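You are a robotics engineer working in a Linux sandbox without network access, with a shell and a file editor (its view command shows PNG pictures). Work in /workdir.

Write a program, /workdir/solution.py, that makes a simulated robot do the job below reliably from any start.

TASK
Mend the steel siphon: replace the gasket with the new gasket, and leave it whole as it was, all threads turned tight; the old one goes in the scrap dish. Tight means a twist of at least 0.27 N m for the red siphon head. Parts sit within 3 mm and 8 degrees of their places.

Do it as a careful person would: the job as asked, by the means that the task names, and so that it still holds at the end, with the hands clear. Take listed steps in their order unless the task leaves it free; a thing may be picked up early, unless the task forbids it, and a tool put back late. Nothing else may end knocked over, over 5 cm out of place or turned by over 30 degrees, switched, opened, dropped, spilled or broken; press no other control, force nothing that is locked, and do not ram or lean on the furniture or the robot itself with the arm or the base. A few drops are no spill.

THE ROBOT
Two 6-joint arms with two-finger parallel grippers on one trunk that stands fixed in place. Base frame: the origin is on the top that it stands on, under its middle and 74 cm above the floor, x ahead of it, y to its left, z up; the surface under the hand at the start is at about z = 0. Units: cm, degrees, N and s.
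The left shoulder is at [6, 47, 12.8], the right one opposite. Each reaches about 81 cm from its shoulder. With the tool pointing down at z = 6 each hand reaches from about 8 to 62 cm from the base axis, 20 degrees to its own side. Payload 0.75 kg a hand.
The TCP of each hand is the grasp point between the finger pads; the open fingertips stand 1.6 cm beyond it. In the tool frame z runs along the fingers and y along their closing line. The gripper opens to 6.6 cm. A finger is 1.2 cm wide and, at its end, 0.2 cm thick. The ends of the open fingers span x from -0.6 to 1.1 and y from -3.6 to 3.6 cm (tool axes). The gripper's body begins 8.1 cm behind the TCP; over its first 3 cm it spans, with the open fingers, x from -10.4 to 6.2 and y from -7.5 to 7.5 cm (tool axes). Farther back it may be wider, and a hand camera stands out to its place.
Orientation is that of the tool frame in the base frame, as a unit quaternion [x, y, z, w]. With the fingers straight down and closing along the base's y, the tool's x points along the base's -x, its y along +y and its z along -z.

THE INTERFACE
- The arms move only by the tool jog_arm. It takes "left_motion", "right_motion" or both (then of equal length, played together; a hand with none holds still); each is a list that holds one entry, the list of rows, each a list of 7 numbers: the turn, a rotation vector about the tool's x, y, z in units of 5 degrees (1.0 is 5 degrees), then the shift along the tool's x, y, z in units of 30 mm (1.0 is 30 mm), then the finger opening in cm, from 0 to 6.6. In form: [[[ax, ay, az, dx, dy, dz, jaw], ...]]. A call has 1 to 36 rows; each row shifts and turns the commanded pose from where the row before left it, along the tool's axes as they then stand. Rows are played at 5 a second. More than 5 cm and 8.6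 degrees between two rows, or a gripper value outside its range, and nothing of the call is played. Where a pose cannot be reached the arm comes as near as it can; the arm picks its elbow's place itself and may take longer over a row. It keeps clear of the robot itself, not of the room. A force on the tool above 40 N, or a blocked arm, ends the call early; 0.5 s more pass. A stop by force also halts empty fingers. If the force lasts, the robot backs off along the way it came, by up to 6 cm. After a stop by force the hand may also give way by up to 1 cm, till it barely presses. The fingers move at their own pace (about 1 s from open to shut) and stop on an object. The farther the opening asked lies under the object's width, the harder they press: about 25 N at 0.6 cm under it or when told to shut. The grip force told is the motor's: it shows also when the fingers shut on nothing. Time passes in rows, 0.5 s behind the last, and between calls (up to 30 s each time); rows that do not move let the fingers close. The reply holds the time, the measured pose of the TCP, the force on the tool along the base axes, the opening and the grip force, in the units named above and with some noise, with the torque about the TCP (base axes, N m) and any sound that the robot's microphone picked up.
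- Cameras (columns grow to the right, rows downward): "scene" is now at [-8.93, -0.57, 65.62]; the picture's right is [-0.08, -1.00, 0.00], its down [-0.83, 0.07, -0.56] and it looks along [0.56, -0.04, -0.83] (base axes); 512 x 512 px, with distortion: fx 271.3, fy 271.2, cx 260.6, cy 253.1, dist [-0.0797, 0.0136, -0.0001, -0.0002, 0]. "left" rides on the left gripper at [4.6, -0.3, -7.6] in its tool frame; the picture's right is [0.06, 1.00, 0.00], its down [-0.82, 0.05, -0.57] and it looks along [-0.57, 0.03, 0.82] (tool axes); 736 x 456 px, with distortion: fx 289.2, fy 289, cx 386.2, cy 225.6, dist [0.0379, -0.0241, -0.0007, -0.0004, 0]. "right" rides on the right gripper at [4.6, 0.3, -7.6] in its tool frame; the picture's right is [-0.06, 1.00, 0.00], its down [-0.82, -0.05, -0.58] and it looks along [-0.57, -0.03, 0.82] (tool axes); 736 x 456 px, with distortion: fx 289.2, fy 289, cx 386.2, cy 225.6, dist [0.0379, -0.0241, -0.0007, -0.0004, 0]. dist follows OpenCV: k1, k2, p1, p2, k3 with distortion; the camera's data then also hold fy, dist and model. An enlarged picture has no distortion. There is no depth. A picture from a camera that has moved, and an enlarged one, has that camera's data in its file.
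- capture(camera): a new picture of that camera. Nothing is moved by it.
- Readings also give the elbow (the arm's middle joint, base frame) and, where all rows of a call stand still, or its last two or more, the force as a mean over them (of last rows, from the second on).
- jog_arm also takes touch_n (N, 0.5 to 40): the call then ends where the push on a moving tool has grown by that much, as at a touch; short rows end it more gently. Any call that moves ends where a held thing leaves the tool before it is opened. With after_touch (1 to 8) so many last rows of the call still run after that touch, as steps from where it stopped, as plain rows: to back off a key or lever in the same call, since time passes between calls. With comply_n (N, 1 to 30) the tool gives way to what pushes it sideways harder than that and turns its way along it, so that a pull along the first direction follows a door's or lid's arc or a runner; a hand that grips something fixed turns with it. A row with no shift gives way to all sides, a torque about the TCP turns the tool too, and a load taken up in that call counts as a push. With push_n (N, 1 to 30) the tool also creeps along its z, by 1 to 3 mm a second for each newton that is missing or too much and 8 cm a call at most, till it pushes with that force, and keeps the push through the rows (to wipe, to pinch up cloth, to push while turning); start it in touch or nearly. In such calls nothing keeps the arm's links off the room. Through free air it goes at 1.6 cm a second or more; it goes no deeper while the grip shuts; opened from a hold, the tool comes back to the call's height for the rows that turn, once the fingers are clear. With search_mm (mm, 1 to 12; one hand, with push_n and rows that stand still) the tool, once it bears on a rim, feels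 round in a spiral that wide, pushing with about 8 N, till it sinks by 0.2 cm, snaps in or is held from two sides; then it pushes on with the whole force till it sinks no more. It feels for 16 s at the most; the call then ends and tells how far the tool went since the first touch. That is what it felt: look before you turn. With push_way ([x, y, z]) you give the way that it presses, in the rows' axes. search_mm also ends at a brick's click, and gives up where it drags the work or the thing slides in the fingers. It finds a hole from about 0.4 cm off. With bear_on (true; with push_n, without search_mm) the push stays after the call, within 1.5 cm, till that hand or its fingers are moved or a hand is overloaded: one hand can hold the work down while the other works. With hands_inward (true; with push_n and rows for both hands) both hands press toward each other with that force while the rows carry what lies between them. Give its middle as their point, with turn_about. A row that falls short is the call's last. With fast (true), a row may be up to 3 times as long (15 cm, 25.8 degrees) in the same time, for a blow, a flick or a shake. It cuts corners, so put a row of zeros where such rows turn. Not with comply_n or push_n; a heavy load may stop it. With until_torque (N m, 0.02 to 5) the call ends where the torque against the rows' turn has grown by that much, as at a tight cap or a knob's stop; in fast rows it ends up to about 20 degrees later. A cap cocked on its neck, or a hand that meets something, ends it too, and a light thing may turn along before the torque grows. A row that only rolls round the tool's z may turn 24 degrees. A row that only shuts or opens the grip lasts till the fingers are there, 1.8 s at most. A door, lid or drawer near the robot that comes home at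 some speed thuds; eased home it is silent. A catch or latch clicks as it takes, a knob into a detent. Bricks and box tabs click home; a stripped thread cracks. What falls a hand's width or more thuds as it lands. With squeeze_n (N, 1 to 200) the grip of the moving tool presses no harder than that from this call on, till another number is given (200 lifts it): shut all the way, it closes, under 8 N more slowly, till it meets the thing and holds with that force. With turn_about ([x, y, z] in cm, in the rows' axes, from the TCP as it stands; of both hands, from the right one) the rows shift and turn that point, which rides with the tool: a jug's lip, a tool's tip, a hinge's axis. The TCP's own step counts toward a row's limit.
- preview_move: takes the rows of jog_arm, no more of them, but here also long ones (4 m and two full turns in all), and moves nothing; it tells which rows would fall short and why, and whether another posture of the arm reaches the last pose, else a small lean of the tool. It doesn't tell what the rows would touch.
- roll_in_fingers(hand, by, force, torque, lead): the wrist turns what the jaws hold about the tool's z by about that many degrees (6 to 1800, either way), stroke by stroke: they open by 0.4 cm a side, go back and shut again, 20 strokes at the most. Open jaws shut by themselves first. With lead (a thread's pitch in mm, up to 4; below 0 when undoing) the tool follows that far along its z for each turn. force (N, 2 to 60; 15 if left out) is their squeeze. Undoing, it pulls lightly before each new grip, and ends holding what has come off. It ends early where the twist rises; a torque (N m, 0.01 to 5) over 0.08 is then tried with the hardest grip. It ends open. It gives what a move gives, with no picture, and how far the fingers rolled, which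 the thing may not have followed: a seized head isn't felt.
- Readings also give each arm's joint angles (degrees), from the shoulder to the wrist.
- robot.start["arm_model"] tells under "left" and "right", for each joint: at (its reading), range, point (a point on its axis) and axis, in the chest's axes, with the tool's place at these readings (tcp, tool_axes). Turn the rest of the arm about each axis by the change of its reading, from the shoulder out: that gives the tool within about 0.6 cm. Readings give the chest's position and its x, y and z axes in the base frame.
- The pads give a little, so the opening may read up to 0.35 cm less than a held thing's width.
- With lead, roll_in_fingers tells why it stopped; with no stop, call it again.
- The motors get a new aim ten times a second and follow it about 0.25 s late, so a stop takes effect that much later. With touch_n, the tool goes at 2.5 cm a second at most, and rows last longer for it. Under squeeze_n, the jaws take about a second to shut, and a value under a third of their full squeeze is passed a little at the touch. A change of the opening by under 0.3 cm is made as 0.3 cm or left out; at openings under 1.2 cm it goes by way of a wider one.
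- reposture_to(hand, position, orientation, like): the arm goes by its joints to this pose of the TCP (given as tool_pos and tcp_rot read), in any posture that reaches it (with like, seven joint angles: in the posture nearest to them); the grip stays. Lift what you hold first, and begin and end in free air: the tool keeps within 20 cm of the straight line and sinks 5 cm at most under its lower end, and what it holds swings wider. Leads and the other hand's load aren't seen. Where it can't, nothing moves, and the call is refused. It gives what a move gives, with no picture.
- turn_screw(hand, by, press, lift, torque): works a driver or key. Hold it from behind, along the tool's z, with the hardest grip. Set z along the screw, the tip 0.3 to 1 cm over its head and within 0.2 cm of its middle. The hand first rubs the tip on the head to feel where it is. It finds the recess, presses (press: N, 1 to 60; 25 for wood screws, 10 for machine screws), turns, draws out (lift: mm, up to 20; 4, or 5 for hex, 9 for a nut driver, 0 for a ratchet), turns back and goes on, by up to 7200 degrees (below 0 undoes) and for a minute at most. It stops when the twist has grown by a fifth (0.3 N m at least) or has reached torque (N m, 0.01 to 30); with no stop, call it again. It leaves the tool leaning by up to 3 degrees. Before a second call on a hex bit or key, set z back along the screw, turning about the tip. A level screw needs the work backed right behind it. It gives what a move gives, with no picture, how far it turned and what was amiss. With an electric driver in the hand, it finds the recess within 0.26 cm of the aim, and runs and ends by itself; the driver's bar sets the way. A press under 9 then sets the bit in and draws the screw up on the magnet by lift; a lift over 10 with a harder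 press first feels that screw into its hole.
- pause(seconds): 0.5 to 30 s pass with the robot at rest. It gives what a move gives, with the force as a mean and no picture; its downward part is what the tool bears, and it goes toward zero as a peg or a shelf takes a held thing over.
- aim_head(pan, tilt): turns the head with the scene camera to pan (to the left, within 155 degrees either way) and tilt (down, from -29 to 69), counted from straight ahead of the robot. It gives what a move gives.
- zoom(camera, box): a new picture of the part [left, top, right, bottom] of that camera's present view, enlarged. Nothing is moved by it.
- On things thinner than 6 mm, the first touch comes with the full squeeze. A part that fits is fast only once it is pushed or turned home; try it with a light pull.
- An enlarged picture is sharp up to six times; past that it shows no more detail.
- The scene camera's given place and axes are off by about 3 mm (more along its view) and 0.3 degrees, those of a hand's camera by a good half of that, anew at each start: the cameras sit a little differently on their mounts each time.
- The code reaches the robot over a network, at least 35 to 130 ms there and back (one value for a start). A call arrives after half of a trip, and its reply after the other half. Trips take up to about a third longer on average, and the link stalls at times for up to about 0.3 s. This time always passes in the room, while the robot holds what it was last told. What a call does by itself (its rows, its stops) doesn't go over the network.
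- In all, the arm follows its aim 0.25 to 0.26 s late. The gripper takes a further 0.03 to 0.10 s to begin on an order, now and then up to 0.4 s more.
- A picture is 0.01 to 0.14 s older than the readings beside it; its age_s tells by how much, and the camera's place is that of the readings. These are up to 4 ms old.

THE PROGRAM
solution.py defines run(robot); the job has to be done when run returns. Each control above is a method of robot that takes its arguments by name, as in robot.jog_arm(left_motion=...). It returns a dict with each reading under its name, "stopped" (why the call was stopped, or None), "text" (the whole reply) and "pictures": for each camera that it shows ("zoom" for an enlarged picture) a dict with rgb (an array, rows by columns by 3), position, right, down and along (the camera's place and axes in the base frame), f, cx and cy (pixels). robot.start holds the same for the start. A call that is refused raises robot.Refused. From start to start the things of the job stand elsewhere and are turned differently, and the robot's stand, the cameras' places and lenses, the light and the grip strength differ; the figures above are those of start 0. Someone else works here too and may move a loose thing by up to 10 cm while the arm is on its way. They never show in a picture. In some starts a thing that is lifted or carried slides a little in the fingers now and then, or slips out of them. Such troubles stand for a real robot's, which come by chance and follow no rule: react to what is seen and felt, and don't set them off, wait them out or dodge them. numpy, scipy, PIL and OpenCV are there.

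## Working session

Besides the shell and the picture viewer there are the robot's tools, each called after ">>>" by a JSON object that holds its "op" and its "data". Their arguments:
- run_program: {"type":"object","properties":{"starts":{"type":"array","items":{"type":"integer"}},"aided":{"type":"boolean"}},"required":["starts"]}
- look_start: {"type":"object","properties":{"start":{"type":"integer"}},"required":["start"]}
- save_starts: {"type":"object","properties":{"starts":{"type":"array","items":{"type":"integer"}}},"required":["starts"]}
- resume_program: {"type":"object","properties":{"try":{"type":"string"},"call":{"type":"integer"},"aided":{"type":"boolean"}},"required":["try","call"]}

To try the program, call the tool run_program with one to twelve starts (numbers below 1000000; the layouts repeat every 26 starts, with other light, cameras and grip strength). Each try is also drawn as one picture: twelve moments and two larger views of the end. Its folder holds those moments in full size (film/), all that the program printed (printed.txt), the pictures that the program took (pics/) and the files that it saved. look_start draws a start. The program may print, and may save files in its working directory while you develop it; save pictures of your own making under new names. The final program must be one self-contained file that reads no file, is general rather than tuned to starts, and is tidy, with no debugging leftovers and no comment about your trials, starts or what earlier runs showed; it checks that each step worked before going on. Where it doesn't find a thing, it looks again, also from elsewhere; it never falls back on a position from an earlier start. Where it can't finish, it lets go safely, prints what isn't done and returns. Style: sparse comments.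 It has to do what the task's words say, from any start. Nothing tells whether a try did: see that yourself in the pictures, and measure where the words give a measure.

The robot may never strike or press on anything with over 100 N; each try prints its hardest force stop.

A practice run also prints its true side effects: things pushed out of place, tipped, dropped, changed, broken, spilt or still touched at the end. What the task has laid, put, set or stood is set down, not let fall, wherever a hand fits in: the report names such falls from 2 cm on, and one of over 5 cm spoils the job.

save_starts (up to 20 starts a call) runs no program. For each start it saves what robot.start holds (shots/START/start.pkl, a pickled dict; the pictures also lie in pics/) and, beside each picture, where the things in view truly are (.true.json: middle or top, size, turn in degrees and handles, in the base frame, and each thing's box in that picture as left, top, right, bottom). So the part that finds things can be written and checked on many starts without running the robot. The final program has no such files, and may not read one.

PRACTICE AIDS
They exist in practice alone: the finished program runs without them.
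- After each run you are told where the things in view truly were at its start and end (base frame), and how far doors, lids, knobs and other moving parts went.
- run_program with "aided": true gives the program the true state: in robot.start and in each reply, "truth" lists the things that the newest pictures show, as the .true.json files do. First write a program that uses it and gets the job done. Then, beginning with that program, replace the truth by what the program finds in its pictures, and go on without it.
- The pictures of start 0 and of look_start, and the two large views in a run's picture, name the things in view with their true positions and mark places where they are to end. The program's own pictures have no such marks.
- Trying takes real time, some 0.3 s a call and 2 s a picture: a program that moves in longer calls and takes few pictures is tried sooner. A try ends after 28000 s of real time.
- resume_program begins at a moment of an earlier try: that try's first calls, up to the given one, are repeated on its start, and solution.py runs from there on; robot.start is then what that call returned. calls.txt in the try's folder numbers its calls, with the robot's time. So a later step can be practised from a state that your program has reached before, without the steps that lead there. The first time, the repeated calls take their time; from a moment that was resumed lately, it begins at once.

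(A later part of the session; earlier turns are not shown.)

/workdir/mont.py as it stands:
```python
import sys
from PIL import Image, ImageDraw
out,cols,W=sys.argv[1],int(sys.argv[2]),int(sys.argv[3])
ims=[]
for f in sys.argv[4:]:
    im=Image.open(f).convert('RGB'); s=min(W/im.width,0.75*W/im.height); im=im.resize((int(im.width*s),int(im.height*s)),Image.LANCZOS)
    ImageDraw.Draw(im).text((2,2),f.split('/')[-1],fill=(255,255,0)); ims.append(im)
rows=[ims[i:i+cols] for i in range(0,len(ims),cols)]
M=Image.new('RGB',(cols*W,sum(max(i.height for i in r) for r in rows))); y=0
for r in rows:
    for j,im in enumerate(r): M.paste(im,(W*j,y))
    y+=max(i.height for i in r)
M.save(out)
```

```bash
cd /workdir; cat src/d_world.py
```

```text
LOOSE = (1.0, 1.0, 0, 0, 0, 15)  # how far a thing's place and turn may be off, in cm and degrees
STEADY = (0.3, 0.3, 0, 0, 0, 2)
SCENE = (0.2,) * 6
TRAVEL_HEIGHT = 31.0
LEVEL_WRIST = (-80, -35)  # forearm roll and wrist bend for a level hand with its camera on top


class World:
    """Knows where the things are, measures them in pictures and finds free ways between them."""

    def __init__(self, robot):
        self.link = Link(robot)
        self.left, self.right = self.arms = self.link.arms
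        self.bottle = Thing('bottle', BOTTLE, ('blue', 0, 5, 50))
        self.head = Thing('head', HEAD, ('red', 4, 12, 50), range(0, 360, 30), width=5.1)
        self.tube = Thing('dip tube', TUBE, width=3.5)
        self.old = Thing('old gasket', [gasket_shape('grey')], ('grey', 1.2, 4, 20), width=3.2)
        self.new = Thing('new gasket', [gasket_shape('red')], ('red', 1.2, 4, 20), width=3.2)
        self.stand = Thing('tube stand', STAND, ('wood', 2, 30, 120))
        self.dish = Thing('scrap dish', DISH, ('blue', 1.5, 70, 220), range(0, 180, 30))
        self.things = [self.bottle, self.head, self.tube, self.old, self.new, self.stand, self.dish]
        self.fixtures = [(shape, np.zeros(3), EYE) for shape in MAST]
        self.fixtures += [(ARM_BASE, arm.chain.points[0] * FLAT, EYE) for arm in self.arms]
        self.clutter = self.bare = np.zeros((0, 3))
        self.shunned = []  # postures that did not work out
        self.scene = View(robot.start['pictures']['scene'])

    def known(self):
        return [thing for thing in self.things if thing.p is not None]

    def overview(self, point=None, radius=14):
        """A picture of the scene camera, enlarged around a point if one is given."""
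        if point is not None:
            return self.link.picture('scene', self.scene.box(point, radius))
        self.scene = self.link.picture('scene')
        return self.scene

    def match(self, views, things, sought, spreads, reach, turned=0):
        """Fits the poses in `spreads` to pictures; gives their changes and the worst agreement among the sought.

        The search begins with the first sought thing turned by `turned`.
        """
        owners = [thing for thing in things for _ in thing.shapes]
        robot = {arm: arm.bodies(arm.q + arm.offsets, arm.gap) for arm in self.arms}
        covers = [[body for arm in self.arms if arm is not view.arm for body in robot[arm]] for view in views]
        guess = np.outer([owner is next(iter(sought)) for owner in spreads], [0, 0, 0, 0, 0, turned])

        def model(x):
            changes = dict(zip(spreads, guess + x.reshape(-1, 6)))
            bodies = [body for thing in things for body in thing.bodies(changes)]
            return [(view.arm.placed(view, changes.get(view.arm, 0)) if view.arm else view.shifted(changes.get(view, np.zeros(6))),
                     bodies + cover) for view, cover in zip(views, covers)]

        spread = np.concatenate(list(spreads.values()), dtype=float)
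        groups = {thing: [k for k, owner in enumerate(owners) if owner is thing] for thing in things}
        x = rough_fit(model, spread, [groups[thing] for thing in things if thing in spreads], reach) if reach else None
        x, agreeing, wanted = fit(model, spread, x=x)
        agreement = min(agreeing[groups[thing]].sum() / max(wanted[groups[thing]].sum(), 14) for thing in sought)
        return dict(zip(spreads, guess + x.reshape(-1, 6))), agreement

    def gauge(self, views, sought, reach=1.0, least=0.55, turns=(0,)):
        """Measures the sought things (thing: spread), and with them the arms' offsets."""
        spreads = {thing: STEADY for thing in self.known() if thing.on is None}
        spreads.update({thing.on: thing.on.doubt() for thing in sought if thing.on in self.arms})
        for view in views:
            spreads[view.arm or view] = view.arm.doubt() if view.arm else SCENE
        best = None, 0
        for turned in turns:
            best = max(best, self.match(views, self.known(), sought, {**spreads, **sought}, reach, turned), key=lambda m: m[1])
            if best[1] > 0.78:
                break
        if best[1] < least:
            raise Miss(f'the {" and the ".join(thing.name for thing in sought)} did not show as expected')
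        for owner, change in best[0].items():
            if owner not in views:
                owner.adopt(change)

    def spot(self, thing, view):
        """Looks for a thing all over one picture."""
        before, best = (thing.on, thing.p, thing.R), (0.7, None, None)
        others = [other for other in self.known() if other is not thing]
        places = [thing.p] if thing.on else [p * FLAT for p in (view.arm.placed(view) if view.arm else view).blobs(*thing.patch)]
        for p in places:
            if thing.on is None and not self.plausible(p, [other for other in others if other.on is None]):
                continue
            for yaw in thing.yaws:
                thing.put(thing.on, p, yaw)
                spreads = {thing: (0, 0, 0, 0, 0, 15), view: SCENE} if thing.on else {thing: LOOSE}
                changes, agreement = self.match([view], [thing] + others, [thing], spreads, 0 if thing.on else 2.5)
                if agreement > best[0]:
                    thing.adopt(changes[thing])
                    best = agreement, thing.p, thing.R
        thing.on, thing.p, thing.R = before if best[1] is None else (thing.on, *best[1:])
        return best[1] is not None

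    def plausible(self, p, others):
        near = min(norm((p - arm.chain.shoulder) * FLAT) for arm in self.arms) < 72
        return near and p[0] > -12 and all(norm(p - other.p) > 3.2 for other in others if other is not self.dish)

    def viewpoints(self):
        yield self.overview()
        idle = [arm for arm in self.arms if not arm.held]
        for arm in idle:
            self.rest(arm)
        yield self.overview()
        if self.bottle.p is not None:
            yield self.overview(self.bottle.p, 25)
        for arm in idle:
            inward = -np.sign(arm.chain.shoulder[1])
            for distance, azimuth in ((42, 45), (42, 75), (26, 75), (26, 30)):
                p = arm.chain.shoulder * FLAT + distance * toward(inward * azimuth) + UP * TRAVEL_HEIGHT
                with suppress(Miss):
                    self.travel(arm, self.plan(arm, [(p, tool_axes(inward * azimuth))]))
                    yield arm.look()
            self.rest(arm)

    def find(self, thing):
        """Looks for a thing with the scene camera, and then from above with the hands' cameras."""
        for view in self.viewpoints():
            if self.spot(thing, view):
                if view.arm:
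                    self.rest(view.arm)
                return
        raise Miss(f'the {thing.name} was not found')

    def look_round(self):
        """Notes what has been moved on the table; gives the things that were seen."""
        view, seen = self.overview(), []
        for thing in self.known():
            if thing.on is None:
                agreement = self.match([view], self.known(), [thing], {thing: STEADY, view: SCENE}, 0)[1]
                if agreement > 0.7 or self.spot(thing, view):
                    seen.append(thing)
        return seen

    def label_heading(self):
        """Which way the bottle's label faces."""
        view = self.overview(self.bottle.p + UP * 8)
        changes, _ = self.match([view], self.known(), [self.bottle], {view: (0.4,) * 6}, 1.5)
        view = view.shifted(changes[view])
        angles = heading(view.p - self.bottle.p) + np.arange(-80, 81)
        points = [[self.bottle.p + 5.22 * toward(angle) + UP * z for z in np.arange(5, 10, 0.25)] for angle in angles]
        u, v = np.clip(view.project(points).round().astype(int), 0, view.size - 1).T
        blue = angles[view.mask('blue')[v, u].mean(0) > 0.3]
        if len(blue) < 30:
            raise Miss("the bottle's label did not show")
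        return (blue.min() + blue.max()) / 2

    def map_table(self, view):
        """Notes where the table is seen to be bare, and where something stands that is not among the known things."""
        light, block = view.smooth.mean(2), lambda size: np.ones((size, size), np.uint8)
        dark = (view.smooth / view.table).max(2) < 0.5
        robot = cv2.dilate(cv2.morphologyEx(dark.astype(np.uint8), cv2.MORPH_OPEN, block(7)), block(17)) > 0
        edges = cv2.erode(light, block(5)) < 0.72 * cv2.dilate(light, block(5))
        lines = light < 0.87 * cv2.morphologyEx(light, cv2.MORPH_CLOSE, block(7))
        edges, lines = (cv2.dilate(mask.astype(np.uint8), block(7)) > 0 for mask in (edges, lines))
        cells = np.mgrid[-12:66:1.5, -66:72:1.5, 0:1].reshape(3, -1).T
        uv = view.project(cells)
        bodies = [body for thing in self.known() for body in thing.bodies()]
        near = np.vstack([np.zeros(2)] + [size * toward(angle)[:2] for size in (5, 9) for angle in range(0, 360, 45)])
        u, v = np.clip(uv.round().astype(int), 0, view.size - 1).T
        unseen = robot[v, u] | ~view.shows(uv) | np.any([stuff_at(view, bodies, uv + d)[0] != '' for d in near], axis=0)
        self.clutter, self.bare = cells[lines[v, u] & ~unseen], cells[~edges[v, u] & ~unseen]

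    def obstacles(self, arm, ignored=()):
        """Points on everything that an arm has to keep clear of."""
        other = self.right if arm is self.left else self.left
        bodies = self.fixtures + other.bodies(other.q + other.offsets, other.gap)
        bodies += [body for thing in self.known() if thing not in ignored and thing.on is not arm for body in thing.bodies()]
        return np.vstack([surface(bodies)] + [self.clutter + UP * z for z in (2, 8, 14, 20, 26)])

    @staticmethod
    def clearance(arm, q, gap, points):
        bodies = arm.bodies(q, gap)[:-1]
        over_table = min((shape.corners @ axes.T + p)[:, 2].min() for shape, p, axes in bodies[2:])
        points = points[np.linalg.norm(points - bodies[0][1], axis=1) < 45]
        return min(over_table + 0.5, *(shape.distance((points - p) @ axes) for shape, p, axes in bodies))

    def plan(self, arm, poses, ignored=(), gap=OPEN, watched=None, least=0.8):
        """The true joint angles for the best of some poses: roomy, upright, and leaving a point in the scene camera's view."""
        points, ranked, best = self.obstacles(arm, ignored), [], (-np.inf, None)
        for p, R in poses:
            q = arm.chain.posture(p, R)
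            if q is None or q[4] < 15 or abs(q[5]) > 135:
                continue
            cost = abs(q[5]) / 120 + abs(q[3]) / 60 + 5 * np.sqrt(max(1 + R[2, 2], 0))
            if watched is not None:
                uv = self.scene.project([watched + 2 * toward(angle) + UP * z for angle in range(0, 360, 60) for z in (-2, 0, 2)])
                cost += 4 * np.mean(stuff_at(self.scene, arm.bodies(arm.backed(q, 2), gap), uv)[0] != '')
            cost += sum(2 for shunned in self.shunned if np.abs(q - shunned).max() < 20)
            room = self.clearance(arm, q, gap, points)
            if room > least:
                ranked.append((min(room, 3.5) - cost, cost, q))
        for score, cost, q in sorted(ranked, key=lambda entry: -entry[0]):
            if score <= best[0]:
                break
            above = arm.backed(q, 6)
            way = [q, arm.backed(q, 3)] + [arm.raised(above, z) for z in np.linspace(0, TRAVEL_HEIGHT, 8)]
            room = min(self.clearance(arm, step, gap, points) for step in way)
            if room > least and min(room, 3.5) - cost > best[0]:
                best = min(room, 3.5) - cost, q
        if best[1] is None:
            raise Miss(f'the {arm.side} hand has no free way to its goal')
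        return best[1]

    def free_places(self, arm, takers, room):
        """Bare places on the table, those with most room and in easy reach of the takers first."""
        cells = self.bare[(self.bare[:, 0] > 3) & (abs(self.bare[:, 1]) < 50)]
        free = KDTree(self.obstacles(arm)[:, :2][self.obstacles(arm)[:, 2] < 19]).query(cells[:, :2])[0]
        score = np.minimum(free, room)
        for taker in takers:
            distance = np.linalg.norm((cells - taker.chain.shoulder) * FLAT, axis=1)
            easy = 42 if len(takers) == 1 else 52
            score -= (0.4 if taker is arm else 0.2) * np.maximum(distance - easy, 0) + 0.4 * np.maximum(28 - distance, 0)
        score -= 0.02 * np.linalg.norm(cells - self.bottle.p, axis=1) + 100 * (free < 0.55 * room)
        for _ in range(12):
            if score.max() < -50:
                break
            place = cells[np.argmax(score)]
            yield place
            score[np.linalg.norm(cells - place, axis=1) < 3.5] = -100

    def travel(self, arm, q):
        """Goes up, over everything and down to the true joint angles q."""
        start, end = arm.raised(arm.aim + arm.offsets, TRAVEL_HEIGHT), arm.raised(q, TRAVEL_HEIGHT)
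        arm.line(*arm.chain.pose(start))
        if start[4] * end[4] < 0:
            arm.swing(self.folded(arm, start[4] < 0) - arm.offsets)
            arm.reposture(self.folded(arm, end[4] < 0) - arm.offsets)
        arm.swing(end - arm.offsets)
        arm.line(*arm.chain.pose(q))

    @staticmethod
    def folded(arm, level=False):
        """The arm's place of rest ahead of its shoulder, with the hand pointing down or level."""
        p = arm.chain.shoulder * FLAT + UP * 34
        if level:
            return arm.chain.posture(p + 38 * toward(15), tool_axes(40, 15, 180), LEVEL_WRIST)
        return arm.chain.posture(p + 24 * toward(0), tool_axes(0))

    def rest(self, arm):
        q = self.folded(arm)
        if np.abs(q - arm.aim - arm.offsets).max() > 10:
            self.travel(arm, q)
```

```bash
cd /workdir; cat src/e_job.py
```

```text
PINCH = np.array([0.33, 0, 1.3])  # the place on the pads that takes a gasket's flange
CONE, SKIRT = 5.0, 2.8  # heights of the grips on the head, for turning and for carrying
THREAD = 1120  # degrees from tight to well free
TIGHT = 0.40  # N m beyond the drag of the free thread
ON_THREAD = (0, 0, 0.1, 0, 0, 10)
IN_NECK = (0.03, 0.03, 0.1, 0, 0, 0)
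GASKET_IN_HAND = (0.25, 0.05, 0.25, 3, 5, 0)
TUBE_IN_HAND = (0.2, 0.05, 0.2, 0, 4, 2)
HEAD_IN_HAND = (0.2, 0.05, 0.3, 1, 3, 4)
ALL_ROUND = sorted(range(-168, 181, 12), key=abs)
NARROW = 5.2  # an opening for a gasket in a tight place


class Job(World):
    def __init__(self, robot):
        super().__init__(robot)
        self.undone, self.mark, self.drag = 0.0, None, []

    def steps(self):
        return [('finding the parts', self.survey), ('taking the head off', self.take_head_off),
                ('lifting the dip tube out', self.lift_tube), ('taking the old gasket out', self.take_old_gasket),
                ('fitting the new gasket', self.fit_new_gasket), ('putting the dip tube back', self.return_tube),
                ('putting the head on', self.put_head_on), ('tightening the head', self.tighten),
                ('putting the old gasket in the dish', self.scrap_old_gasket)]

    def survey(self):
        for arm in self.arms:
            arm.reposture(arm.q)
            arm.calibrate_camera()
        for arm in self.arms:
            self.rest(arm)
        self.link.call('aim_head', pan=8, tilt=60)
        self.head.put(self.bottle, UP * HEAD_TIGHT)
        view = self.overview()
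        for thing in (self.bottle, self.head, self.dish, self.stand, self.new):
            if not self.spot(thing, view) and thing is not self.stand:
                self.find(thing)
        self.map_table(view)
        self.mark = self.head.yaw - self.label_heading()

    # Taking and setting down

    def grasp_pose(self, thing, R):
        if thing is self.head:
            return thing.at + UP * SKIRT, R
        return thing.at + UP * (1.2 + 0.4 * norm(R[:2, 2])) - R @ PINCH, R

    def plan_grasp(self, arm, thing, ignored=()):
        def poses(tilts, step):
            return [self.grasp_pose(thing, tool_axes(azimuth, 90 - tilt)) for tilt in tilts for azimuth in range(0, 360, step)]

        ignored = thing, *ignored
        if thing is self.head:
            return self.plan(arm, [self.grasp_pose(thing, tool_axes(thing.yaw + side)) for side in (0, 180)], ignored)
        if thing.on:
            return self.plan(arm, poses([0], 15), ignored)
        with suppress(Miss):
            return self.plan(arm, poses([0, 15, -15, 30, -30], 15), ignored, NARROW)
        return self.plan(arm, poses(range(-35, 36, 5), 5), ignored, NARROW, least=0.25)

    def grasp(self, arm, thing, ignored=()):
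        """Comes down on a thing, measuring it twice on the way, and shuts the fingers on it."""
        big = thing is self.head
        q = self.plan_grasp(arm, thing, ignored)
        R, planned = arm.chain.pose(q)[1], thing.at
        arm.grip(OPEN if big or thing.on else NARROW)
        self.travel(arm, arm.backed(q, 10 if big else 6))
        for distance, reach in ((8 if big else 2.5, 3), (0, 1)):
            arm.settle(0.1)
            self.gauge([arm.look()], {thing: IN_NECK if thing.on else LOOSE}, reach, turns=ALL_ROUND if big else (0,))
            if norm(thing.at - planned) > 2.5:
                raise Miss(f'the {thing.name} has been moved')
            if big:
                R = tool_axes(thing.yaw + 180 * round((heading(-R[:, 0]) - thing.yaw) / 180))
            p, _ = self.grasp_pose(thing, R)
            arm.line(p - distance * R[:, 2], R, speed=5)
        arm.settle()
        self.shut(arm, thing, 200 if big else 18)
        arm.hold(thing)
        if not big:
            thing.squash = np.diag([1.04, (arm.gap + 0.1) / 3.7, 1])

    @staticmethod
    def shut(arm, thing, squeeze=200):
        arm.grip(0, squeeze)
        if not -0.6 < arm.gap - thing.width < 0.3:
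            gap = arm.gap
            arm.release()
            arm.back(3)
            raise Miss(f'the fingers shut to {gap:.1f} cm, not on the {thing.name}')

    def locate(self, thing):
        if thing.p is None or thing not in self.look_round():
            self.find(thing)

    def retrieve(self, thing, height):
        """Looks for a thing that has slipped: first at its place on the bottle, then on the table."""
        if thing.p is None:
            self.rest(self.right if thing is self.tube else self.left)
            self.look_round()
            thing.put(self.bottle, UP * height)
            if not self.spot(thing, self.overview(self.bottle.p + UP * 12, 14)):
                thing.on = thing.p = None
                self.find(thing)

    def pick(self, arm, thing):
        if arm.held is not thing:
            self.locate(thing)
            self.grasp(arm, thing)
            arm.back(6)

    def plan_carry(self, arm, place, yaws=range(0, 360, 15), **options):
        return self.plan(arm, [arm.carrying(place, yaw) for yaw in yaws], **options)

    @staticmethod
    def yaw_at(arm, q):
        """How the held thing is turned at the true joint angles q."""
        return heading(arm.chain.pose(q)[1] @ arm.held.R[:, 0])

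    def set_down(self, arm, place, q):
        thing, yaw = arm.held, self.yaw_at(arm, q)
        self.travel(arm, arm.backed(q, 6))
        arm.settle(0.1)
        self.gauge([arm.look(), self.overview(place)], {thing: HEAD_IN_HAND if thing is self.head else GASKET_IN_HAND}, least=0.4)
        arm.line(*arm.carrying(place + UP * 1.2, yaw), speed=5)
        if not arm.lower(3):
            raise Miss(f'the {thing.name} did not meet the table')
        thing.put(None, thing.at * FLAT + UP * place[2], thing.yaw)
        arm.release()
        arm.back(8)

    def park(self, arm, takers):
        """Sets the held thing down where the takers can get it again."""
        thing = arm.held
        self.look_round()
        for place in self.free_places(arm, takers, 13 if thing is self.head else 9):
            with suppress(Miss):
                q = self.plan_carry(arm, place)
                standing = copy(thing)
                standing.put(None, place)
                for taker in set(takers) - {arm}:
                    self.plan(taker, [self.grasp_pose(standing, tool_axes(azimuth)) for azimuth in range(0, 360, 15)])
                break
        else:
            raise Miss(f'there is no free place for the {thing.name}')
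        self.set_down(arm, place, q)

    # The thread

    def seize_head(self, way, height):
        """Grips the head across its lever so that most is left to turn that way (1 undoes); gives how much that is."""
        arm, head = self.left, self.head
        head.p = UP * min(HEAD_TIGHT + PITCH * self.undone / 360, HEAD_LOOSE)
        azimuth = arm.azimuth(head.at)
        for reach in (4, 1.5) if arm.doubt()[0] > 0.2 * MISREADING[0] else (1.5,):
            facing = azimuth + way * (wrap(way * (head.yaw - azimuth) + 35, 180) - 35)
            p = head.at + UP * 11.5
            self.travel(arm, self.plan(arm, [(p, arm.leaned(p, tool_axes(facing)))]))
            arm.settle(0.1)
            self.gauge([arm.look()], {head: ON_THREAD}, reach, 0.65, ALL_ROUND)
        self.undone += wrap(head.yaw - self.label_heading() - self.mark - self.undone)
        facing += wrap(head.yaw - facing, 180)
        for above in (8.5, height):
            p = head.at + UP * above
            arm.line(p, arm.leaned(p, tool_axes(facing)), speed=6)
        arm.settle()
        self.shut(arm, head)
        return 100 - way * (facing - azimuth)

    def turn_head(self, degrees):
        self.left.roll(degrees)
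        self.head.R = turn(UP * degrees) @ self.head.R
        self.undone += degrees

    def leave_head(self):
        self.left.press(0)
        self.left.release()
        self.left.back(6.5)

    def take_head_off(self):
        """The bottle stands loose, so the hand presses it on the table whenever it turns the head."""
        arm, head = self.left, self.head
        self.look_round()
        self.retrieve(head, HEAD_LOOSE)
        if head.on is self.bottle:
            for _ in range(12):
                if self.undone > THREAD - 60:
                    break
                stroke = min(self.seize_head(1, CONE), THREAD - 45 - self.undone)
                arm.press(20 if self.undone < 40 else 14)
                self.turn_head(stroke)
                self.leave_head()
            stroke = min(self.seize_head(1, SKIRT), max(THREAD - self.undone, 45))
            arm.press(12)
            self.turn_head(stroke)
            arm.press(0)
            arm.step(UP * 1.2, speed=2, rest=2)
            if arm.lag() < -0.4:
                arm.step(-UP * 1.2, speed=2)
                self.leave_head()
                raise Miss('the head is still on its thread')
            arm.step(UP * 1.3, speed=2)
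            head.p = head.p + UP * 2.5
            arm.hold(head)
            self.tube.put(self.bottle, UP * FLANGE)
            self.old.put(self.bottle, UP * SEAT)
            arm.back(7, speed=4)
        if arm.held:
            self.park(arm, [arm])
        self.rest(arm)
        self.locate(head)

    def put_head_on(self):
        arm, head = self.left, self.head
        self.retrieve(head, HEAD_LOOSE)
        if head.on is self.bottle:
            return
        self.pick(arm, head)
        self.watch()
        hover = self.bottle.p + UP * (FLANGE + 5.2)
        start = self.mark + self.label_heading() + THREAD
        ways = {'ignored': (self.bottle, self.tube, self.new), 'gap': arm.gap, 'watched': hover - 2 * UP}
        try:
            q = self.plan_carry(arm, hover, start + np.arange(0, 100, 10), **ways)
        except Miss:
            q = self.plan_carry(arm, hover, **ways)
        yaw = self.yaw_at(arm, q)
        self.travel(arm, arm.raised(q, FLANGE + 9))
        for height in (FLANGE + 5.2, FLANGE + 2.0, FLANGE + 1.3):
            arm.settle()
            views = [arm.look(), self.closeup(self.right, hover - 2 * UP, 7), self.overview(hover - 2 * UP, 9)]
            self.gauge(views, {head: HEAD_IN_HAND, self.tube: IN_NECK}, 1.2, 0.45)
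            arm.line(*arm.carrying(self.bottle.p + UP * height, yaw), speed=3)
        arm.settle()
        arm.line(*arm.carrying(self.bottle.p + UP * HEAD_LOOSE, yaw), speed=2, rest=2)
        if arm.lag() > 0.5:
            arm.back(7, speed=4)
            raise Miss('the head did not go over the dip tube')
        self.undone = THREAD + wrap(yaw - start - 140) + 140
        arm.held = None
        head.put(self.bottle, UP * HEAD_LOOSE, yaw)
        arm.press(10)
        self.turn_head(-100 - (arm.aim + arm.offsets)[5])
        self.leave_head()

    def tighten(self):
        arm = self.left
        self.rest(self.right)
        self.look_round()
        for _ in range(12):
            stroke = self.seize_head(-1, CONE)
            arm.press(20 if self.undone < stroke + 60 else 14)
            twist = 0.0
            while stroke > 1 and twist < TIGHT:
                degrees = min(stroke, 4 if twist > 0.12 else np.clip(self.undone - 70, 10, 65))
                self.turn_head(-degrees)
                stroke -= degrees
                if self.undone > 60 or not self.drag:
                    self.drag.append(arm.twist())
                twist = arm.twist() - np.median(self.drag)
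            self.leave_head()
            if twist >= TIGHT:
                break
        else:
            raise Miss('the head did not come tight')
        self.rest(arm)
        if abs(wrap(self.undone)) > 60:
            raise Miss('the head came tight at the wrong place')

    # The dip tube, with its valve and spring

    def closeup(self, arm, point, radius):
        return arm.look(arm.camera.carried(*arm.frame()).box(point, radius))

    def level_pose(self, short, height):
        """The right hand level, pointing at the bottle's axis from that far off."""
        R = tool_axes(self.right.azimuth(self.bottle.p) + 25, 15, 180)
        return self.bottle.p + UP * height - short * R[:, 2], R

    def go_level(self, p, R):
        q = self.right.chain.posture(p, R, LEVEL_WRIST)
        if q is None:
            raise Miss('the right hand cannot reach the bottle')
        self.travel(self.right, q)

    def watch(self):
        self.go_level(*self.level_pose(15, 23.5))

    def lift_tube(self):
        arm, tube = self.right, self.tube
        self.retrieve(tube, FLANGE)
        if arm.held is not tube:
            self.look_round()
            arm.grip(OPEN)
            self.go_level(*self.level_pose(9, FLANGE + 1))
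            for short, reach in ((4, 4), (0.5, 1)):
                arm.settle(0.1)
                self.gauge([arm.look()], {tube: IN_NECK}, reach)
                arm.line(*self.level_pose(short, FLANGE + 0.75), speed=4)
            arm.settle()
            self.shut(arm, tube)
            arm.hold(tube)
            arm.step(UP * 1.5, speed=3)
        arm.step(UP * (FLANGE + 17.5 - tube.at[2]), speed=5)
        self.gauge([arm.look(), self.overview(self.bottle.p + UP * 25)], {tube: TUBE_IN_HAND, self.old: IN_NECK}, least=0.4)
        arm.swing(arm.aim - 40 * np.eye(6)[0], speed=15)

    def return_tube(self):
        arm, tube = self.right, self.tube
        self.rest(self.left)
        self.retrieve(tube, FLANGE)
        if tube.on is self.bottle:
            return
        self.look_round()
        R = self.level_pose(0, 0)[1]
        yaw = heading(R @ tube.R[:, 0])
        top = self.bottle.p + UP * (FLANGE + 15)
        q = arm.chain.posture(*arm.carrying(top + UP * 2.5, yaw), LEVEL_WRIST)
        if q is None:
            raise Miss('the right hand cannot reach the bottle')
        arm.swing(q - arm.offsets, speed=15)
        for attempt in range(5):
            arm.settle()
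            views = [arm.look(), self.overview(self.bottle.p + UP * 26, 12)]
            self.gauge(views, {tube: TUBE_IN_HAND, self.new: IN_NECK}, 1.0 if attempt == 0 else 0, 0.45)
            p, R = tube.frame()
            if attempt and norm((p - 15 * R[:, 2] - self.new.at) * FLAT) < 0.1:
                break
            arm.line(*arm.carrying(self.bottle.p + UP * (FLANGE + 15.5), yaw), speed=3)
        for depth in (0.3, 1.0, 2.5):
            arm.line(*arm.carrying(self.bottle.p + UP * (FLANGE + 15 - depth), yaw), speed=2, rest=1)
            if arm.lag() > 0.4:
                arm.step(UP * (depth + 2), speed=3)
                raise Miss('the dip tube missed the hole')
        arm.line(*arm.carrying(self.bottle.p + UP * (FLANGE + 1), yaw), speed=4)
        arm.lower(1.6)
        tube.put(self.bottle, UP * FLANGE)
        arm.release()
        arm.back(6)
        self.gauge([arm.look()], {tube: (0.05, 0.05, 0.4, 0, 0, 0)})

    # The gaskets

    def take_old_gasket(self):
        arm, old = self.left, self.old
        self.retrieve(old, SEAT)
        if old.on is self.bottle:
            self.look_round()
            self.grasp(arm, old, [self.bottle])
            start = arm.at[2]
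            for _ in range(14):
                arm.step(UP * (0.4 + arm.lag()), speed=2)
                arm.wiggle(16)
                if arm.at[2] > start + 0.9:
                    break
            else:
                old.put(self.bottle, UP * SEAT)
                arm.release()
                raise Miss('the old gasket did not come out')
            arm.back(5)
        if arm.held:
            self.park(arm, self.arms)

    def fit_new_gasket(self):
        arm, new = self.left, self.new
        self.retrieve(new, SEAT + 0.3)
        if new.on is not self.bottle:
            self.pick(arm, new)
            rim = self.bottle.p + UP * RIM
            q = self.plan_carry(arm, rim + UP, gap=arm.gap, watched=rim)
            yaw = self.yaw_at(arm, q)
            aside = -2.5 * unit((arm.chain.pose(q)[1] @ arm.camera.p + 0.01 * arm.chain.pose(q)[1][:, 0]) * FLAT)
            self.travel(arm, arm.chain.solve(*arm.carrying(rim + 2.5 * UP + aside, yaw), q))
            for reach, height in ((2.5, 0.7), (0, 0.3)):
                arm.settle()
                self.gauge([arm.look(), self.overview(rim - 7 * UP, 13)], {new: GASKET_IN_HAND, self.bottle: STEADY}, reach, 0.45)
                arm.line(*arm.carrying(self.bottle.p + UP * (RIM + height), yaw), speed=3)
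            arm.settle()
            arm.line(*arm.carrying(self.bottle.p + UP * (SEAT - 0.1), yaw), speed=1.5)
            arm.wiggle(8)
            new.put(self.bottle, UP * (SEAT + 0.2))
            arm.release()
            arm.back(4)
        self.seat(new)

    def seat(self, gasket):
        """Presses a gasket home with the fingertips."""
        arm = self.left
        R = arm.chain.pose(self.plan_grasp(arm, gasket, [self.bottle]))[1]
        top = lambda height: self.bottle.p + UP * (FLANGE + height) - R @ [0.3, 0, 1.67]
        self.travel(arm, arm.chain.posture(top(3), R))
        arm.settle(0.1)
        self.gauge([arm.look()], {gasket: (0.1, 0.1, 0.3, 3, 3, 0)})
        arm.grip(2.2)
        arm.line(top(0.9), R, speed=4)
        arm.settle()
        arm.line(top(0), R, speed=2)
        for newtons in (10, 18, 26):
            arm.press(newtons)
        arm.press(0)
        arm.back(3)
        arm.grip(OPEN)
        gasket.put(self.bottle, UP * SEAT)
        self.gauge([arm.look(), self.overview(self.bottle.p + UP * 11, 13)], {gasket: (0.03, 0.03, 0.3, 2, 2, 0)})
        if gasket.p[2] > SEAT + 0.3:
            raise Miss('the new gasket is not home')

    def scrap_old_gasket(self):
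        arm, old = self.right, self.old
        self.locate(self.dish)
        if old.p is None or norm((old.at - self.dish.p) * FLAT) > 3.5 or arm.held:
            self.pick(arm, old)
            self.locate(self.dish)
            place = self.dish.p + UP * 0.4
            self.set_down(arm, place, self.plan_carry(arm, place, gap=OPEN))
        self.rest(arm)
        self.gauge([self.overview(self.dish.p, 10)], {old: LOOSE, self.dish: STEADY}, least=0.4)
        if norm((old.at - self.dish.p) * FLAT) > 3.5:
            raise Miss('the old gasket is not in the dish')

    # Trouble

    def recover(self):
        """Frees the hands of whatever they were working on, and brings them into open air."""
        for arm in self.arms:
            with suppress(Miss):
                if arm.load.any():
                    arm.press(0)
                if not arm.held and arm.gap < OPEN - 0.3:
                    arm.release()
                    arm.back(4)
                arm.line(*arm.chain.pose(arm.raised(arm.aim + arm.offsets, TRAVEL_HEIGHT)), speed=6)
                arm.reposture(arm.q)
            arm.gauged_at = None

    def give_up(self):
        if self.left.held:
            with suppress(Miss):
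                self.park(self.left, [self.left])
        with suppress(Miss):
            if self.right.held is self.tube:
                self.return_tube()
            elif self.right.held:
                self.park(self.right, [self.right])
        for arm in self.arms:
            with suppress(Miss):
                self.rest(arm)


def run(robot):
    job = Job(robot)
    steps = job.steps()
    for done, (name, step) in enumerate(steps):
        for _ in range(4):
            try:
                step()
                break
            except Miss as miss:
                print(f'While {name}: {miss}.')
                job.recover()
        else:
            job.give_up()
            print('Not done:', ', '.join(name for name, _ in steps[done:]) + '.')
            return
    print('The gasket is replaced, the head is tight and the old gasket is in the dish.')
```

```bash
cd /workdir; cat dev/debug.py dev/harness.py dev/t.py dev/mock.py; ls runs; du -sh runs; df -h . | tail -1; nproc
```

```text
import time as _time
np.set_printoptions(precision=2, suppress=True, linewidth=250)
_N = lambda w: len(w.link.robot.log)
_gauge, _plan, _shut, _turn = World.gauge, World.plan, Job.shut, Job.turn_head
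_match = World.match
_last = {}
_f = lambda c: '[' + ' '.join(f'{x:.2f}'.replace('0.', '.', int(abs(x) < 0.995)) if abs(x) > 0.005 else '0' for x in c) + ']'


def _m(self, *a):
    r = _match(self, *a)
    _last['n'] = _last.get('n', 0) + 1
    if r[1] > _last.get('r', (0, -1))[1]:
        _last['r'] = r
    return r


def _g(self, views, sought, *a, **k):
    ok = 'FAIL'
    _last.clear()
    try:
        _gauge(self, views, sought, *a, **k)
        ok = ''
    finally:
        ch, ag = _last['r']
        nm = lambda o: getattr(o, 'name', getattr(o, 'side', 'scene')).split()[0]
        print(_N(self), 'gauge' + '*' * (_last['n'] > 1) + ok, round(float(ag), 2), *[nm(o) + _f(c) for o, c in ch.items() if o in sought or o in self.arms or o is self.bottle])
        ims = []
        for v in views:
            placed = v.arm.placed(v) if v.arm else v.shifted(ch[v])
            bodies = [b for t in self.known() for b in t.bodies()] + [b for arm in self.arms if arm is not v.arm for b in arm.bodies(arm.q + arm.offsets, arm.gap)]
            im = np.ascontiguousarray(v.rgb).copy()
            for u in Outline(placed, bodies).uv:
                cv2.circle(im, (int(round(u[0] * 16)), int(round(u[1] * 16))), 14, (0, 255, 0), -1, shift=4)
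            ims.append(cv2.resize(im, None, fx=456 / im.shape[0], fy=456 / im.shape[0]))
        cv2.imwrite(f'g{_N(self):04d}{ok}.jpg', np.hstack(ims)[..., ::-1])


def _p(self, arm, poses, *a, **k):
    t = _time.process_time()
    try:
        q = _plan(self, arm, poses, *a, **k)
    except Miss:
        print(_N(self), 'noplan', arm.side, poses[0][0])
        raise
    if len(poses) > 1:
        print(_N(self), 'plan', arm.side, arm.chain.pose(q)[0], q.round(), 'tilt', round(np.degrees(np.arccos(-arm.chain.pose(q)[1][2, 2] * .999999))), f'{_time.process_time() - t:.1f}s')
    return q


def _s(arm, thing, *a):
    e = arm.at - arm.goal[0]
    _shut(arm, thing, *a)
    print(len(arm.link.robot.log), 'shut', thing.name, arm.gap, arm.told('gripper_force'), 'err', _f(e), _f(arm.at - arm.goal[0]))


def _t(self, d):
    _turn(self, d)
    a = self.left
    if abs(d) > 66 or d > 0:
        print(_N(self), 'turn', round(d), 'undone', round(self.undone), 'M', a.told('moment')[2], 'err', _f(a.at - a.goal[0]), a.gap)
    else:
        print(f'{self.undone:.0f}:{a.twist():.2f}', end=' ')


_label, _steps = World.label_heading, Job.steps


def _l(self):
    h = _label(self)
    print(f'label {h:.0f}', end=' ')
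    return h


def _st(self):
    def wrapped(name, f):
        def g():
            print(_N(self), 'STEP', name, round(self.link.state['clock']), _time.strftime('%H:%M:%S'))
            f()
        return name, g
    return [wrapped(*s) for s in _steps(self)]


World.label_heading, Job.steps = _l, _st


World.match, World.gauge, World.plan, Job.shut, Job.turn_head = _m, _g, _p, staticmethod(_s), _t


import pickle as _pickle
_run = run


class _Dev:
    def __init__(self, robot):
        self.robot, self.Refused, self.log, self.old = robot, robot.Refused, [], []
        self.start = robot.start
        if RESUME:
            self.start, old = _pickle.load(open(f'/workdir/runs/{RESUME[0]}/log.pkl', 'rb'))
            self.old = old[:RESUME[1]]

    def __getattr__(self, name):
        def call(**kw):
            n = len(self.log)
            if n < len(self.old):
                assert self.old[n][0] == name, (n, self.old[n][0], name)
                r = self.old[n][2]
                if n == len(self.old) - 1:
                    print('---- live from here')
            else:
                try:
                    r = getattr(self.robot, name)(**kw)
                except self.Refused as e:
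                    r = e.args[0]
            self.log.append((name, kw, r))
            if isinstance(r, str):
                raise self.Refused(r)
            return r
        return call


def run(robot):
    d = _Dev(robot)
    try:
        _run(d)
    finally:
        _pickle.dump((d.start, d.log), open('log.pkl', 'wb'))
import json,pickle,glob,sys,time
for _f in sorted(glob.glob('/workdir/src/[a-z]_*.py')): exec(compile(open(_f).read(),_f,'exec'))
from PIL import Image
np.set_printoptions(precision=2,suppress=True,linewidth=200)
def load(f):
    f=f.rsplit('.',1)[0] if f.endswith(('.png','.json')) else f
    d=json.load(open(f+'.json')); d['rgb']=np.array(Image.open(f+'.png').convert('RGB')); return View(d)
def truth(s):
    return {t['name']:{'centre':t.get('top'),**t} for t in json.load(open(f'/workdir/shots/{s}/pics/000_scene.true.json'))['things']}
def draw(v,bodies,s=2,reach=None,box=None):
    o=Outline(v,bodies)
    im=cv2.resize(v.rgb,None,fx=s,fy=s,interpolation=cv2.INTER_CUBIC)
    for u in (o.uv+0.5)*s-0.5: cv2.circle(im,(int(round(u[0])),int(round(u[1]))),1,(0,255,0),-1)
    if reach:
        for u in (o.seek(reach).uv+0.5)*s-0.5: cv2.circle(im,(int(round(u[0])),int(round(u[1]))),1,(255,0,255),-1)
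    if box is not None: im=im[max(0,int(box[1]*s)):int(box[3]*s),max(0,int(box[0]*s)):int(box[2]*s)]
    return im
def grid(ims,out='/workdir/pics/m.png',cols=2):
    W=max(i.shape[1] for i in ims);H=max(i.shape[0] for i in ims)
    M=np.zeros((H*((len(ims)+cols-1)//cols),W*cols,3),np.uint8)
    for j,i in enumerate(ims): M[H*(j//cols):H*(j//cols)+i.shape[0],W*(j%cols):W*(j%cols)+i.shape[1]]=i
    Image.fromarray(M).save(out)
def logged(run):
    return pickle.load(open(glob.glob(f'/workdir/runs/{run:03d}_*/log.pkl')[0],'rb'))
def pic(log,i):
    return View(list(log[i][2]['pictures'].values())[0])
class Replay:
    """a robot whose state can be set to a moment of a log"""
    Refused=KeyError
    def __init__(s,run): s.start,s.log=logged(run); s.i=0
    def capture(s,**k):
        d={}
        for n,kw,r in s.log[:s.i+1]:
            if not isinstance(r,str): d.update(r)
        return d
    zoom=capture
def dots(im,v,P,s=1,col=(0,255,255)):
    P=P[(P-v.p)@v.R[2]>1]
    for u in (v.project(P)+0.5)*s-0.5:
        if abs(u).max()<5000: cv2.circle(im,(int(round(u[0])),int(round(u[1]))),1,col,-1)
    return im
def replay(run,upto,src=None):
    """runs the run's own solution on its log up to a call; gives the job and the placed views of its gauges"""
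    import types,os,io,contextlib
    d=glob.glob(f'/workdir/runs/{run:03d}_*')[0]; text=open(d+'/solution.py').read().split('import time as _time')[0]
    ns={}; exec(text,ns); st,log=logged(run); got={}
    class Stop(BaseException): pass
    class Rb:
        start=st; Refused=KeyError; n=0
        def __getattr__(s,name):
            def call(**k):
                if s.n>=min(upto,len(log)): raise Stop
                assert log[s.n][0]==name,(s.n,name,log[s.n][0]); s.n+=1; r=log[s.n-1][2]
                if isinstance(r,str): raise KeyError(r)
                return r
            return call
    rb=Rb(); G=ns['World'].gauge; keep={}
    def g(self,views,sought,*a,**k):
        import copy as C
        keep['job']=self; n=rb.n
        snap=lambda: ({t.name:(t.on,None if t.p is None else t.p.copy(),t.R.copy(),t.squash) for t in self.things},[(x.offsets.copy(),x.q.copy(),x.gauged_at,x.held,x.aim) for x in self.arms],dict(self.link.state))
        got[n]=dict(views=views,sought=sought,args=(a,k),before=snap())
        try: return G(self,views,sought,*a,**k)
        finally: got[n]['after']=snap(); got[n]['placed']=[v.arm.placed(v) if v.arm else v for v in views]
    ns['World'].gauge=g
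    with contextlib.suppress(Stop,ns['Miss']),contextlib.redirect_stdout(io.StringIO()): ns['run'](rb)
    ns['World'].gauge=G
    return keep['job'],got,ns
def restore(job,snap):
    for t in job.things: t.on,t.p,t.R,t.squash=snap[0][t.name]
    for a,s in zip(job.arms,snap[1]): a.offsets,a.q,a.gauged_at,a.held,a.aim=s
    job.link.state=dict(snap[2])
def rlog(name): return pickle.load(open(f'/workdir/runs/{name}/log.pkl','rb'))
def rows(name,a,b,side='left'):
    log=rlog(name)[1]
    for i in range(a,min(b,len(log))):
        n,kw,r=log[i]
        if isinstance(r,str): print(i,'REFUSED',r[:150])
        elif side+'_motion' in kw:
            m=np.array(kw[side+'_motion'][0]); print(i,len(m),'rot',(m[:,:3].sum(0)*5).round().astype(int),'sh',(m[:,3:6].sum(0)*3).round(1),'gap',r[side+'_finger_gap'],'F',r[side+'_ft_force'],'Mz',r[side+'_moment'][2],'p',r[side+'_tool_pos'],'STOP'*bool(r['stopped']))
"""Kinematic mock with an ideal 'vision', to exercise the Python paths: python3 dev/mock.py start [fail probability] [seed]"""
import sys,pickle,os,random,json
import numpy as np
start=int(sys.argv[1]); PF=float(sys.argv[2]) if len(sys.argv)>2 else 0; random.seed(int(sys.argv[3]) if len(sys.argv)>3 else 0)
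text=open('/workdir/solution.py').read()
cut=text.index('import time as _time') if 'import time as _time' in text else len(text)
ns={}; exec(compile(text[:cut],'solution.py','exec'),ns); globals().update({k:v for k,v in ns.items() if k[0]!='_'})
os.makedirs('/tmp/mock',exist_ok=True); os.chdir('/tmp/mock')
S=pickle.load(open(f'/workdir/shots/{start}/start.pkl','rb'))
J={}
_init=Job.__init__
def init(self,r): _init(self,r); J['j']=self
Job.__init__=init
Arm.lead=lambda s,q: np.zeros(6)
Arm.calibrate_camera=lambda s: None
real_match=World.match; phase={'real':True}
def match(self,views,things,sought,spreads,reach,*a):
    if phase['real']: return real_match(self,views,things,sought,spreads,reach,*a)
    return {o:np.zeros(6) for o in spreads},(0.2 if random.random()<PF else 0.9)
World.match=match
def label(self): phase['real']=False; return 180.0
World.label_heading=label
_spot=World.spot
def spot(self,thing,view):
    if phase['real']: return _spot(self,thing,view)
    if thing.p is None: thing.put(None,[14+random.random()*3,-3 if thing is self.old else 20,0])
    return random.random()>(0.5 if thing.on else PF)
World.spot=spot
class Rb:
    class Refused(Exception): pass
    start=S; clock=0; n=0
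    def __init__(s):
        s.ch={a:Chain(S['arm_model'][a],np.array(S['chest position'],float)) for a in ('left','right')}
        s.cmd={a:(np.array(S[a+'_tool_pos'],float),Rotation.from_quat(S[a+'_tcp_rot']).as_matrix()) for a in s.ch}
        s.q={a:s.ch[a].solve(*s.cmd[a],np.array(S[a+'_joint angles'])[s.ch[a].live]) for a in s.ch}
        s.gap={a:6.6 for a in s.ch}; s.cam={a:View(S['pictures'][a]).seen_from(*s.cmd[a]) for a in s.ch}
    def reply(s,stopped=None):
        r={'stopped':stopped,'text':'','clock':s.clock}; j=J['j']
        for a,c in s.ch.items():
            p,R=c.pose(s.q[a]); q=np.zeros(7); q[c.live]=s.q[a]
            tw=0.15+max(0,(30-j.undone)*0.014) if j.mark is not None else 0
            r.update({a+'_tool_pos':p,a+'_tcp_rot':Rotation.from_matrix(R).as_quat(),a+'_joint angles':q,a+'_finger_gap':s.gap[a],a+'_moment':[0,0,tw],a+'_gripper_force':0,a+'_ft_force':[0,0,0]})
        return r
    def jog_arm(s,left_motion=None,right_motion=None,**k):
        a='left' if left_motion else 'right'; rows=(left_motion or right_motion)[0]; j=J['j']; arm=j.left if a=='left' else j.right
        assert 1<=len(rows)<=36; s.clock+=0.2*len(rows)+0.6; s.n+=1
        for r in rows:
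            lim=3 if k.get('fast') else 1
            assert norm(r[:3])*5<=8.6*lim and norm(r[3:6])*3<=5*lim and 0<=r[6]<=6.6,r
            p,R=s.cmd[a]; p,R=s.cmd[a]=p+R@np.array(r[3:6])*3,R@turn(np.array(r[:3])*5)
            if arm.held:
                floor=arm.held.rest_z if hasattr(arm.held,'rest_z') else 0
                if arm.held is j.tube: floor=FLANGE
                p=p+UP*max(0,floor-(p+R@arm.held.p)[2])
            s.q[a]=s.ch[a].solve(p,R,s.q[a])
            if norm(s.ch[a].pose(s.q[a])[0]-p)>0.5: print('UNREACHED',a,p)
            if r[6]>0: s.gap[a]=r[6]
            elif s.gap[a]>0.5 and not arm.held and s.prev.get(a,1)>0:
                t=min(j.known(),key=lambda t: norm(t.at+UP*(4 if t is j.head else 1)-p)+99*(t.width==0)); s.gap[a]=t.width if random.random()>PF else 0
            s.prev[a]=r[6]
        if arm.held and random.random()<PF/10: s.gap[a]=0; return s.reply('left the tool')
        if random.random()<PF/30: s.cmd[a]=s.ch[a].pose(s.q[a]); return s.reply('force')
        return s.reply()
    prev={}
    def reposture_to(s,hand,position,orientation,like):
        s.cmd[hand]=np.array(position),Rotation.from_quat(orientation).as_matrix(); s.q[hand]=s.ch[hand].solve(*s.cmd[hand],np.array(like)[s.ch[hand].live]); s.clock+=2
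        return s.reply()
    def aim_head(s,**k): return s.reply()
    def pause(s,**k): return s.reply()
    def capture(s,camera,box=None):
        d=dict(S['pictures'][camera])
        if camera!='scene':
            v=s.cam[camera].carried(*s.ch[camera].pose(s.q[camera])); d.update(position=v.p,right=v.R[0],down=v.R[1],along=v.R[2])
        if box is not None: assert 0<=box[0]<box[2]<=d['rgb'].shape[1] and 0<=box[1]<box[3]<=d['rgb'].shape[0],box
        return {'pictures':{camera:d,'zoom':d}}
    zoom=capture
if cut<len(text): exec(compile('\n'*text[:cut].count('\n')+text[cut:],'solution.py','exec'),ns)
r=Rb(); ns['run'](r); print('clock',round(r.clock),'jogs',r.n)
002_start1
004_start0
005_start0
006_start0
007_start0
007_start7
008_start0
009_start0
010_start0
011_start0
012_start0
013_start0
013_start1
013_start8
014_start0
015_start0
016_start0
017_start0
018_start0
019_start0
020_start0
021_start0
022_start0
023_start0
024_start0
025_start0
026_start0
027_start0
028_start15
028_start19
028_start4
028_start6
029_start1
029_start12
029_start15
029_start17
029_start19
029_start23
029_start4
029_start6
1.7G	runs
/dev/vda        252G  3.3G   78G   4% /
2
```

```bash
cd /workdir; for s in 19 4 6 23 15 17; do echo $s $(ls runs/029_start$s | grep FAIL | tr '\n' ' '); done; grep -n "gauge\|STEP\|While" runs/029_start19/printed.txt | cut -c1-170 | head -30
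```

```text
19 g0048FAIL.jpg g0057FAIL.jpg g0071FAIL.jpg g0084FAIL.jpg
4 g0046FAIL.jpg g0057FAIL.jpg g0072FAIL.jpg g0082FAIL.jpg
6 g0798FAIL.jpg g0804FAIL.jpg g0810FAIL.jpg g0816FAIL.jpg
23 g0041FAIL.jpg g0130FAIL.jpg
15 g0208FAIL.jpg g0629FAIL.jpg
17 g0272FAIL.jpg
1:0 STEP finding the parts 0 21:26:34
2:label -180 10 STEP taking the head off 7 21:26:48
3:19 gauge 0.87 bottle[-.65 .35 0 0 0 .05] left[-1.30 .06 -.21 .44 3.85 -3.49] head[0 0 -.06 0 0 1.24]
4:27 gauge 0.89 bottle[-.03 .11 0 0 0 -.02] left[-.02 -.03 -.01 -.09 .18 -.10] head[0 0 -.04 0 0 -.40]
7:48 gauge*FAIL 0.63 bottle[-.04 -.08 0 0 0 -.14] left[-.03 -.03 -.06 .13 -.36 -.48] head[0 0 .06 0 0 176.59]
8:While taking the head off: the head did not show as expected.
9:52 STEP taking the head off 69 21:28:19
10:57 gauge*FAIL 0.64 bottle[.19 -.06 0 0 0 .38] left[-.45 .13 -.35 .48 -.32 -1.58] head[0 0 .02 0 0 -14.19]
11:While taking the head off: the head did not show as expected.
12:61 STEP taking the head off 84 21:28:42
13:66 gauge* 0.66 bottle[.22 -.01 0 0 0 -.06] left[-.56 .15 -.39 .61 -.33 -1.56] head[0 0 .01 0 0 -13.59]
14:71 gauge*FAIL 0.6 bottle[-.08 .06 0 0 0 -.14] left[-.01 -.01 -.01 .11 .10 .08] head[0 0 .04 0 0 -171.58]
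15:While taking the head off: the head did not show as expected.
16:75 STEP taking the head off 113 21:29:25
17:84 gauge*FAIL 0.62 bottle[.01 .13 0 0 0 .31] left[-.24 .08 -.25 .30 .29 .03] head[0 0 .04 0 0 187.82]
18:While taking the head off: the head did not show as expected.
```

```bash
cd /workdir; python3 mont.py pics/m.png 2 736 runs/029_start19/g0048FAIL.jpg runs/029_start19/g0057FAIL.jpg runs/029_start4/g0046FAIL.jpg runs/029_start23/g0130FAIL.jpg; cat dev/sub.py
```

```text
def sub(p,*pairs):
    s=open(p).read()
    for a,b in pairs:
        if isinstance(a,tuple):
            i=s.index(a[0]); assert s.count(a[0])==1,a; j=s.index(a[1],i+1) if a[1] else len(s); s=s[:i]+b+s[j:]
        else:
            assert s.count(a)==1,(p,s.count(a),a); s=s.replace(a,b)
    open(p,'w').write(s)
```

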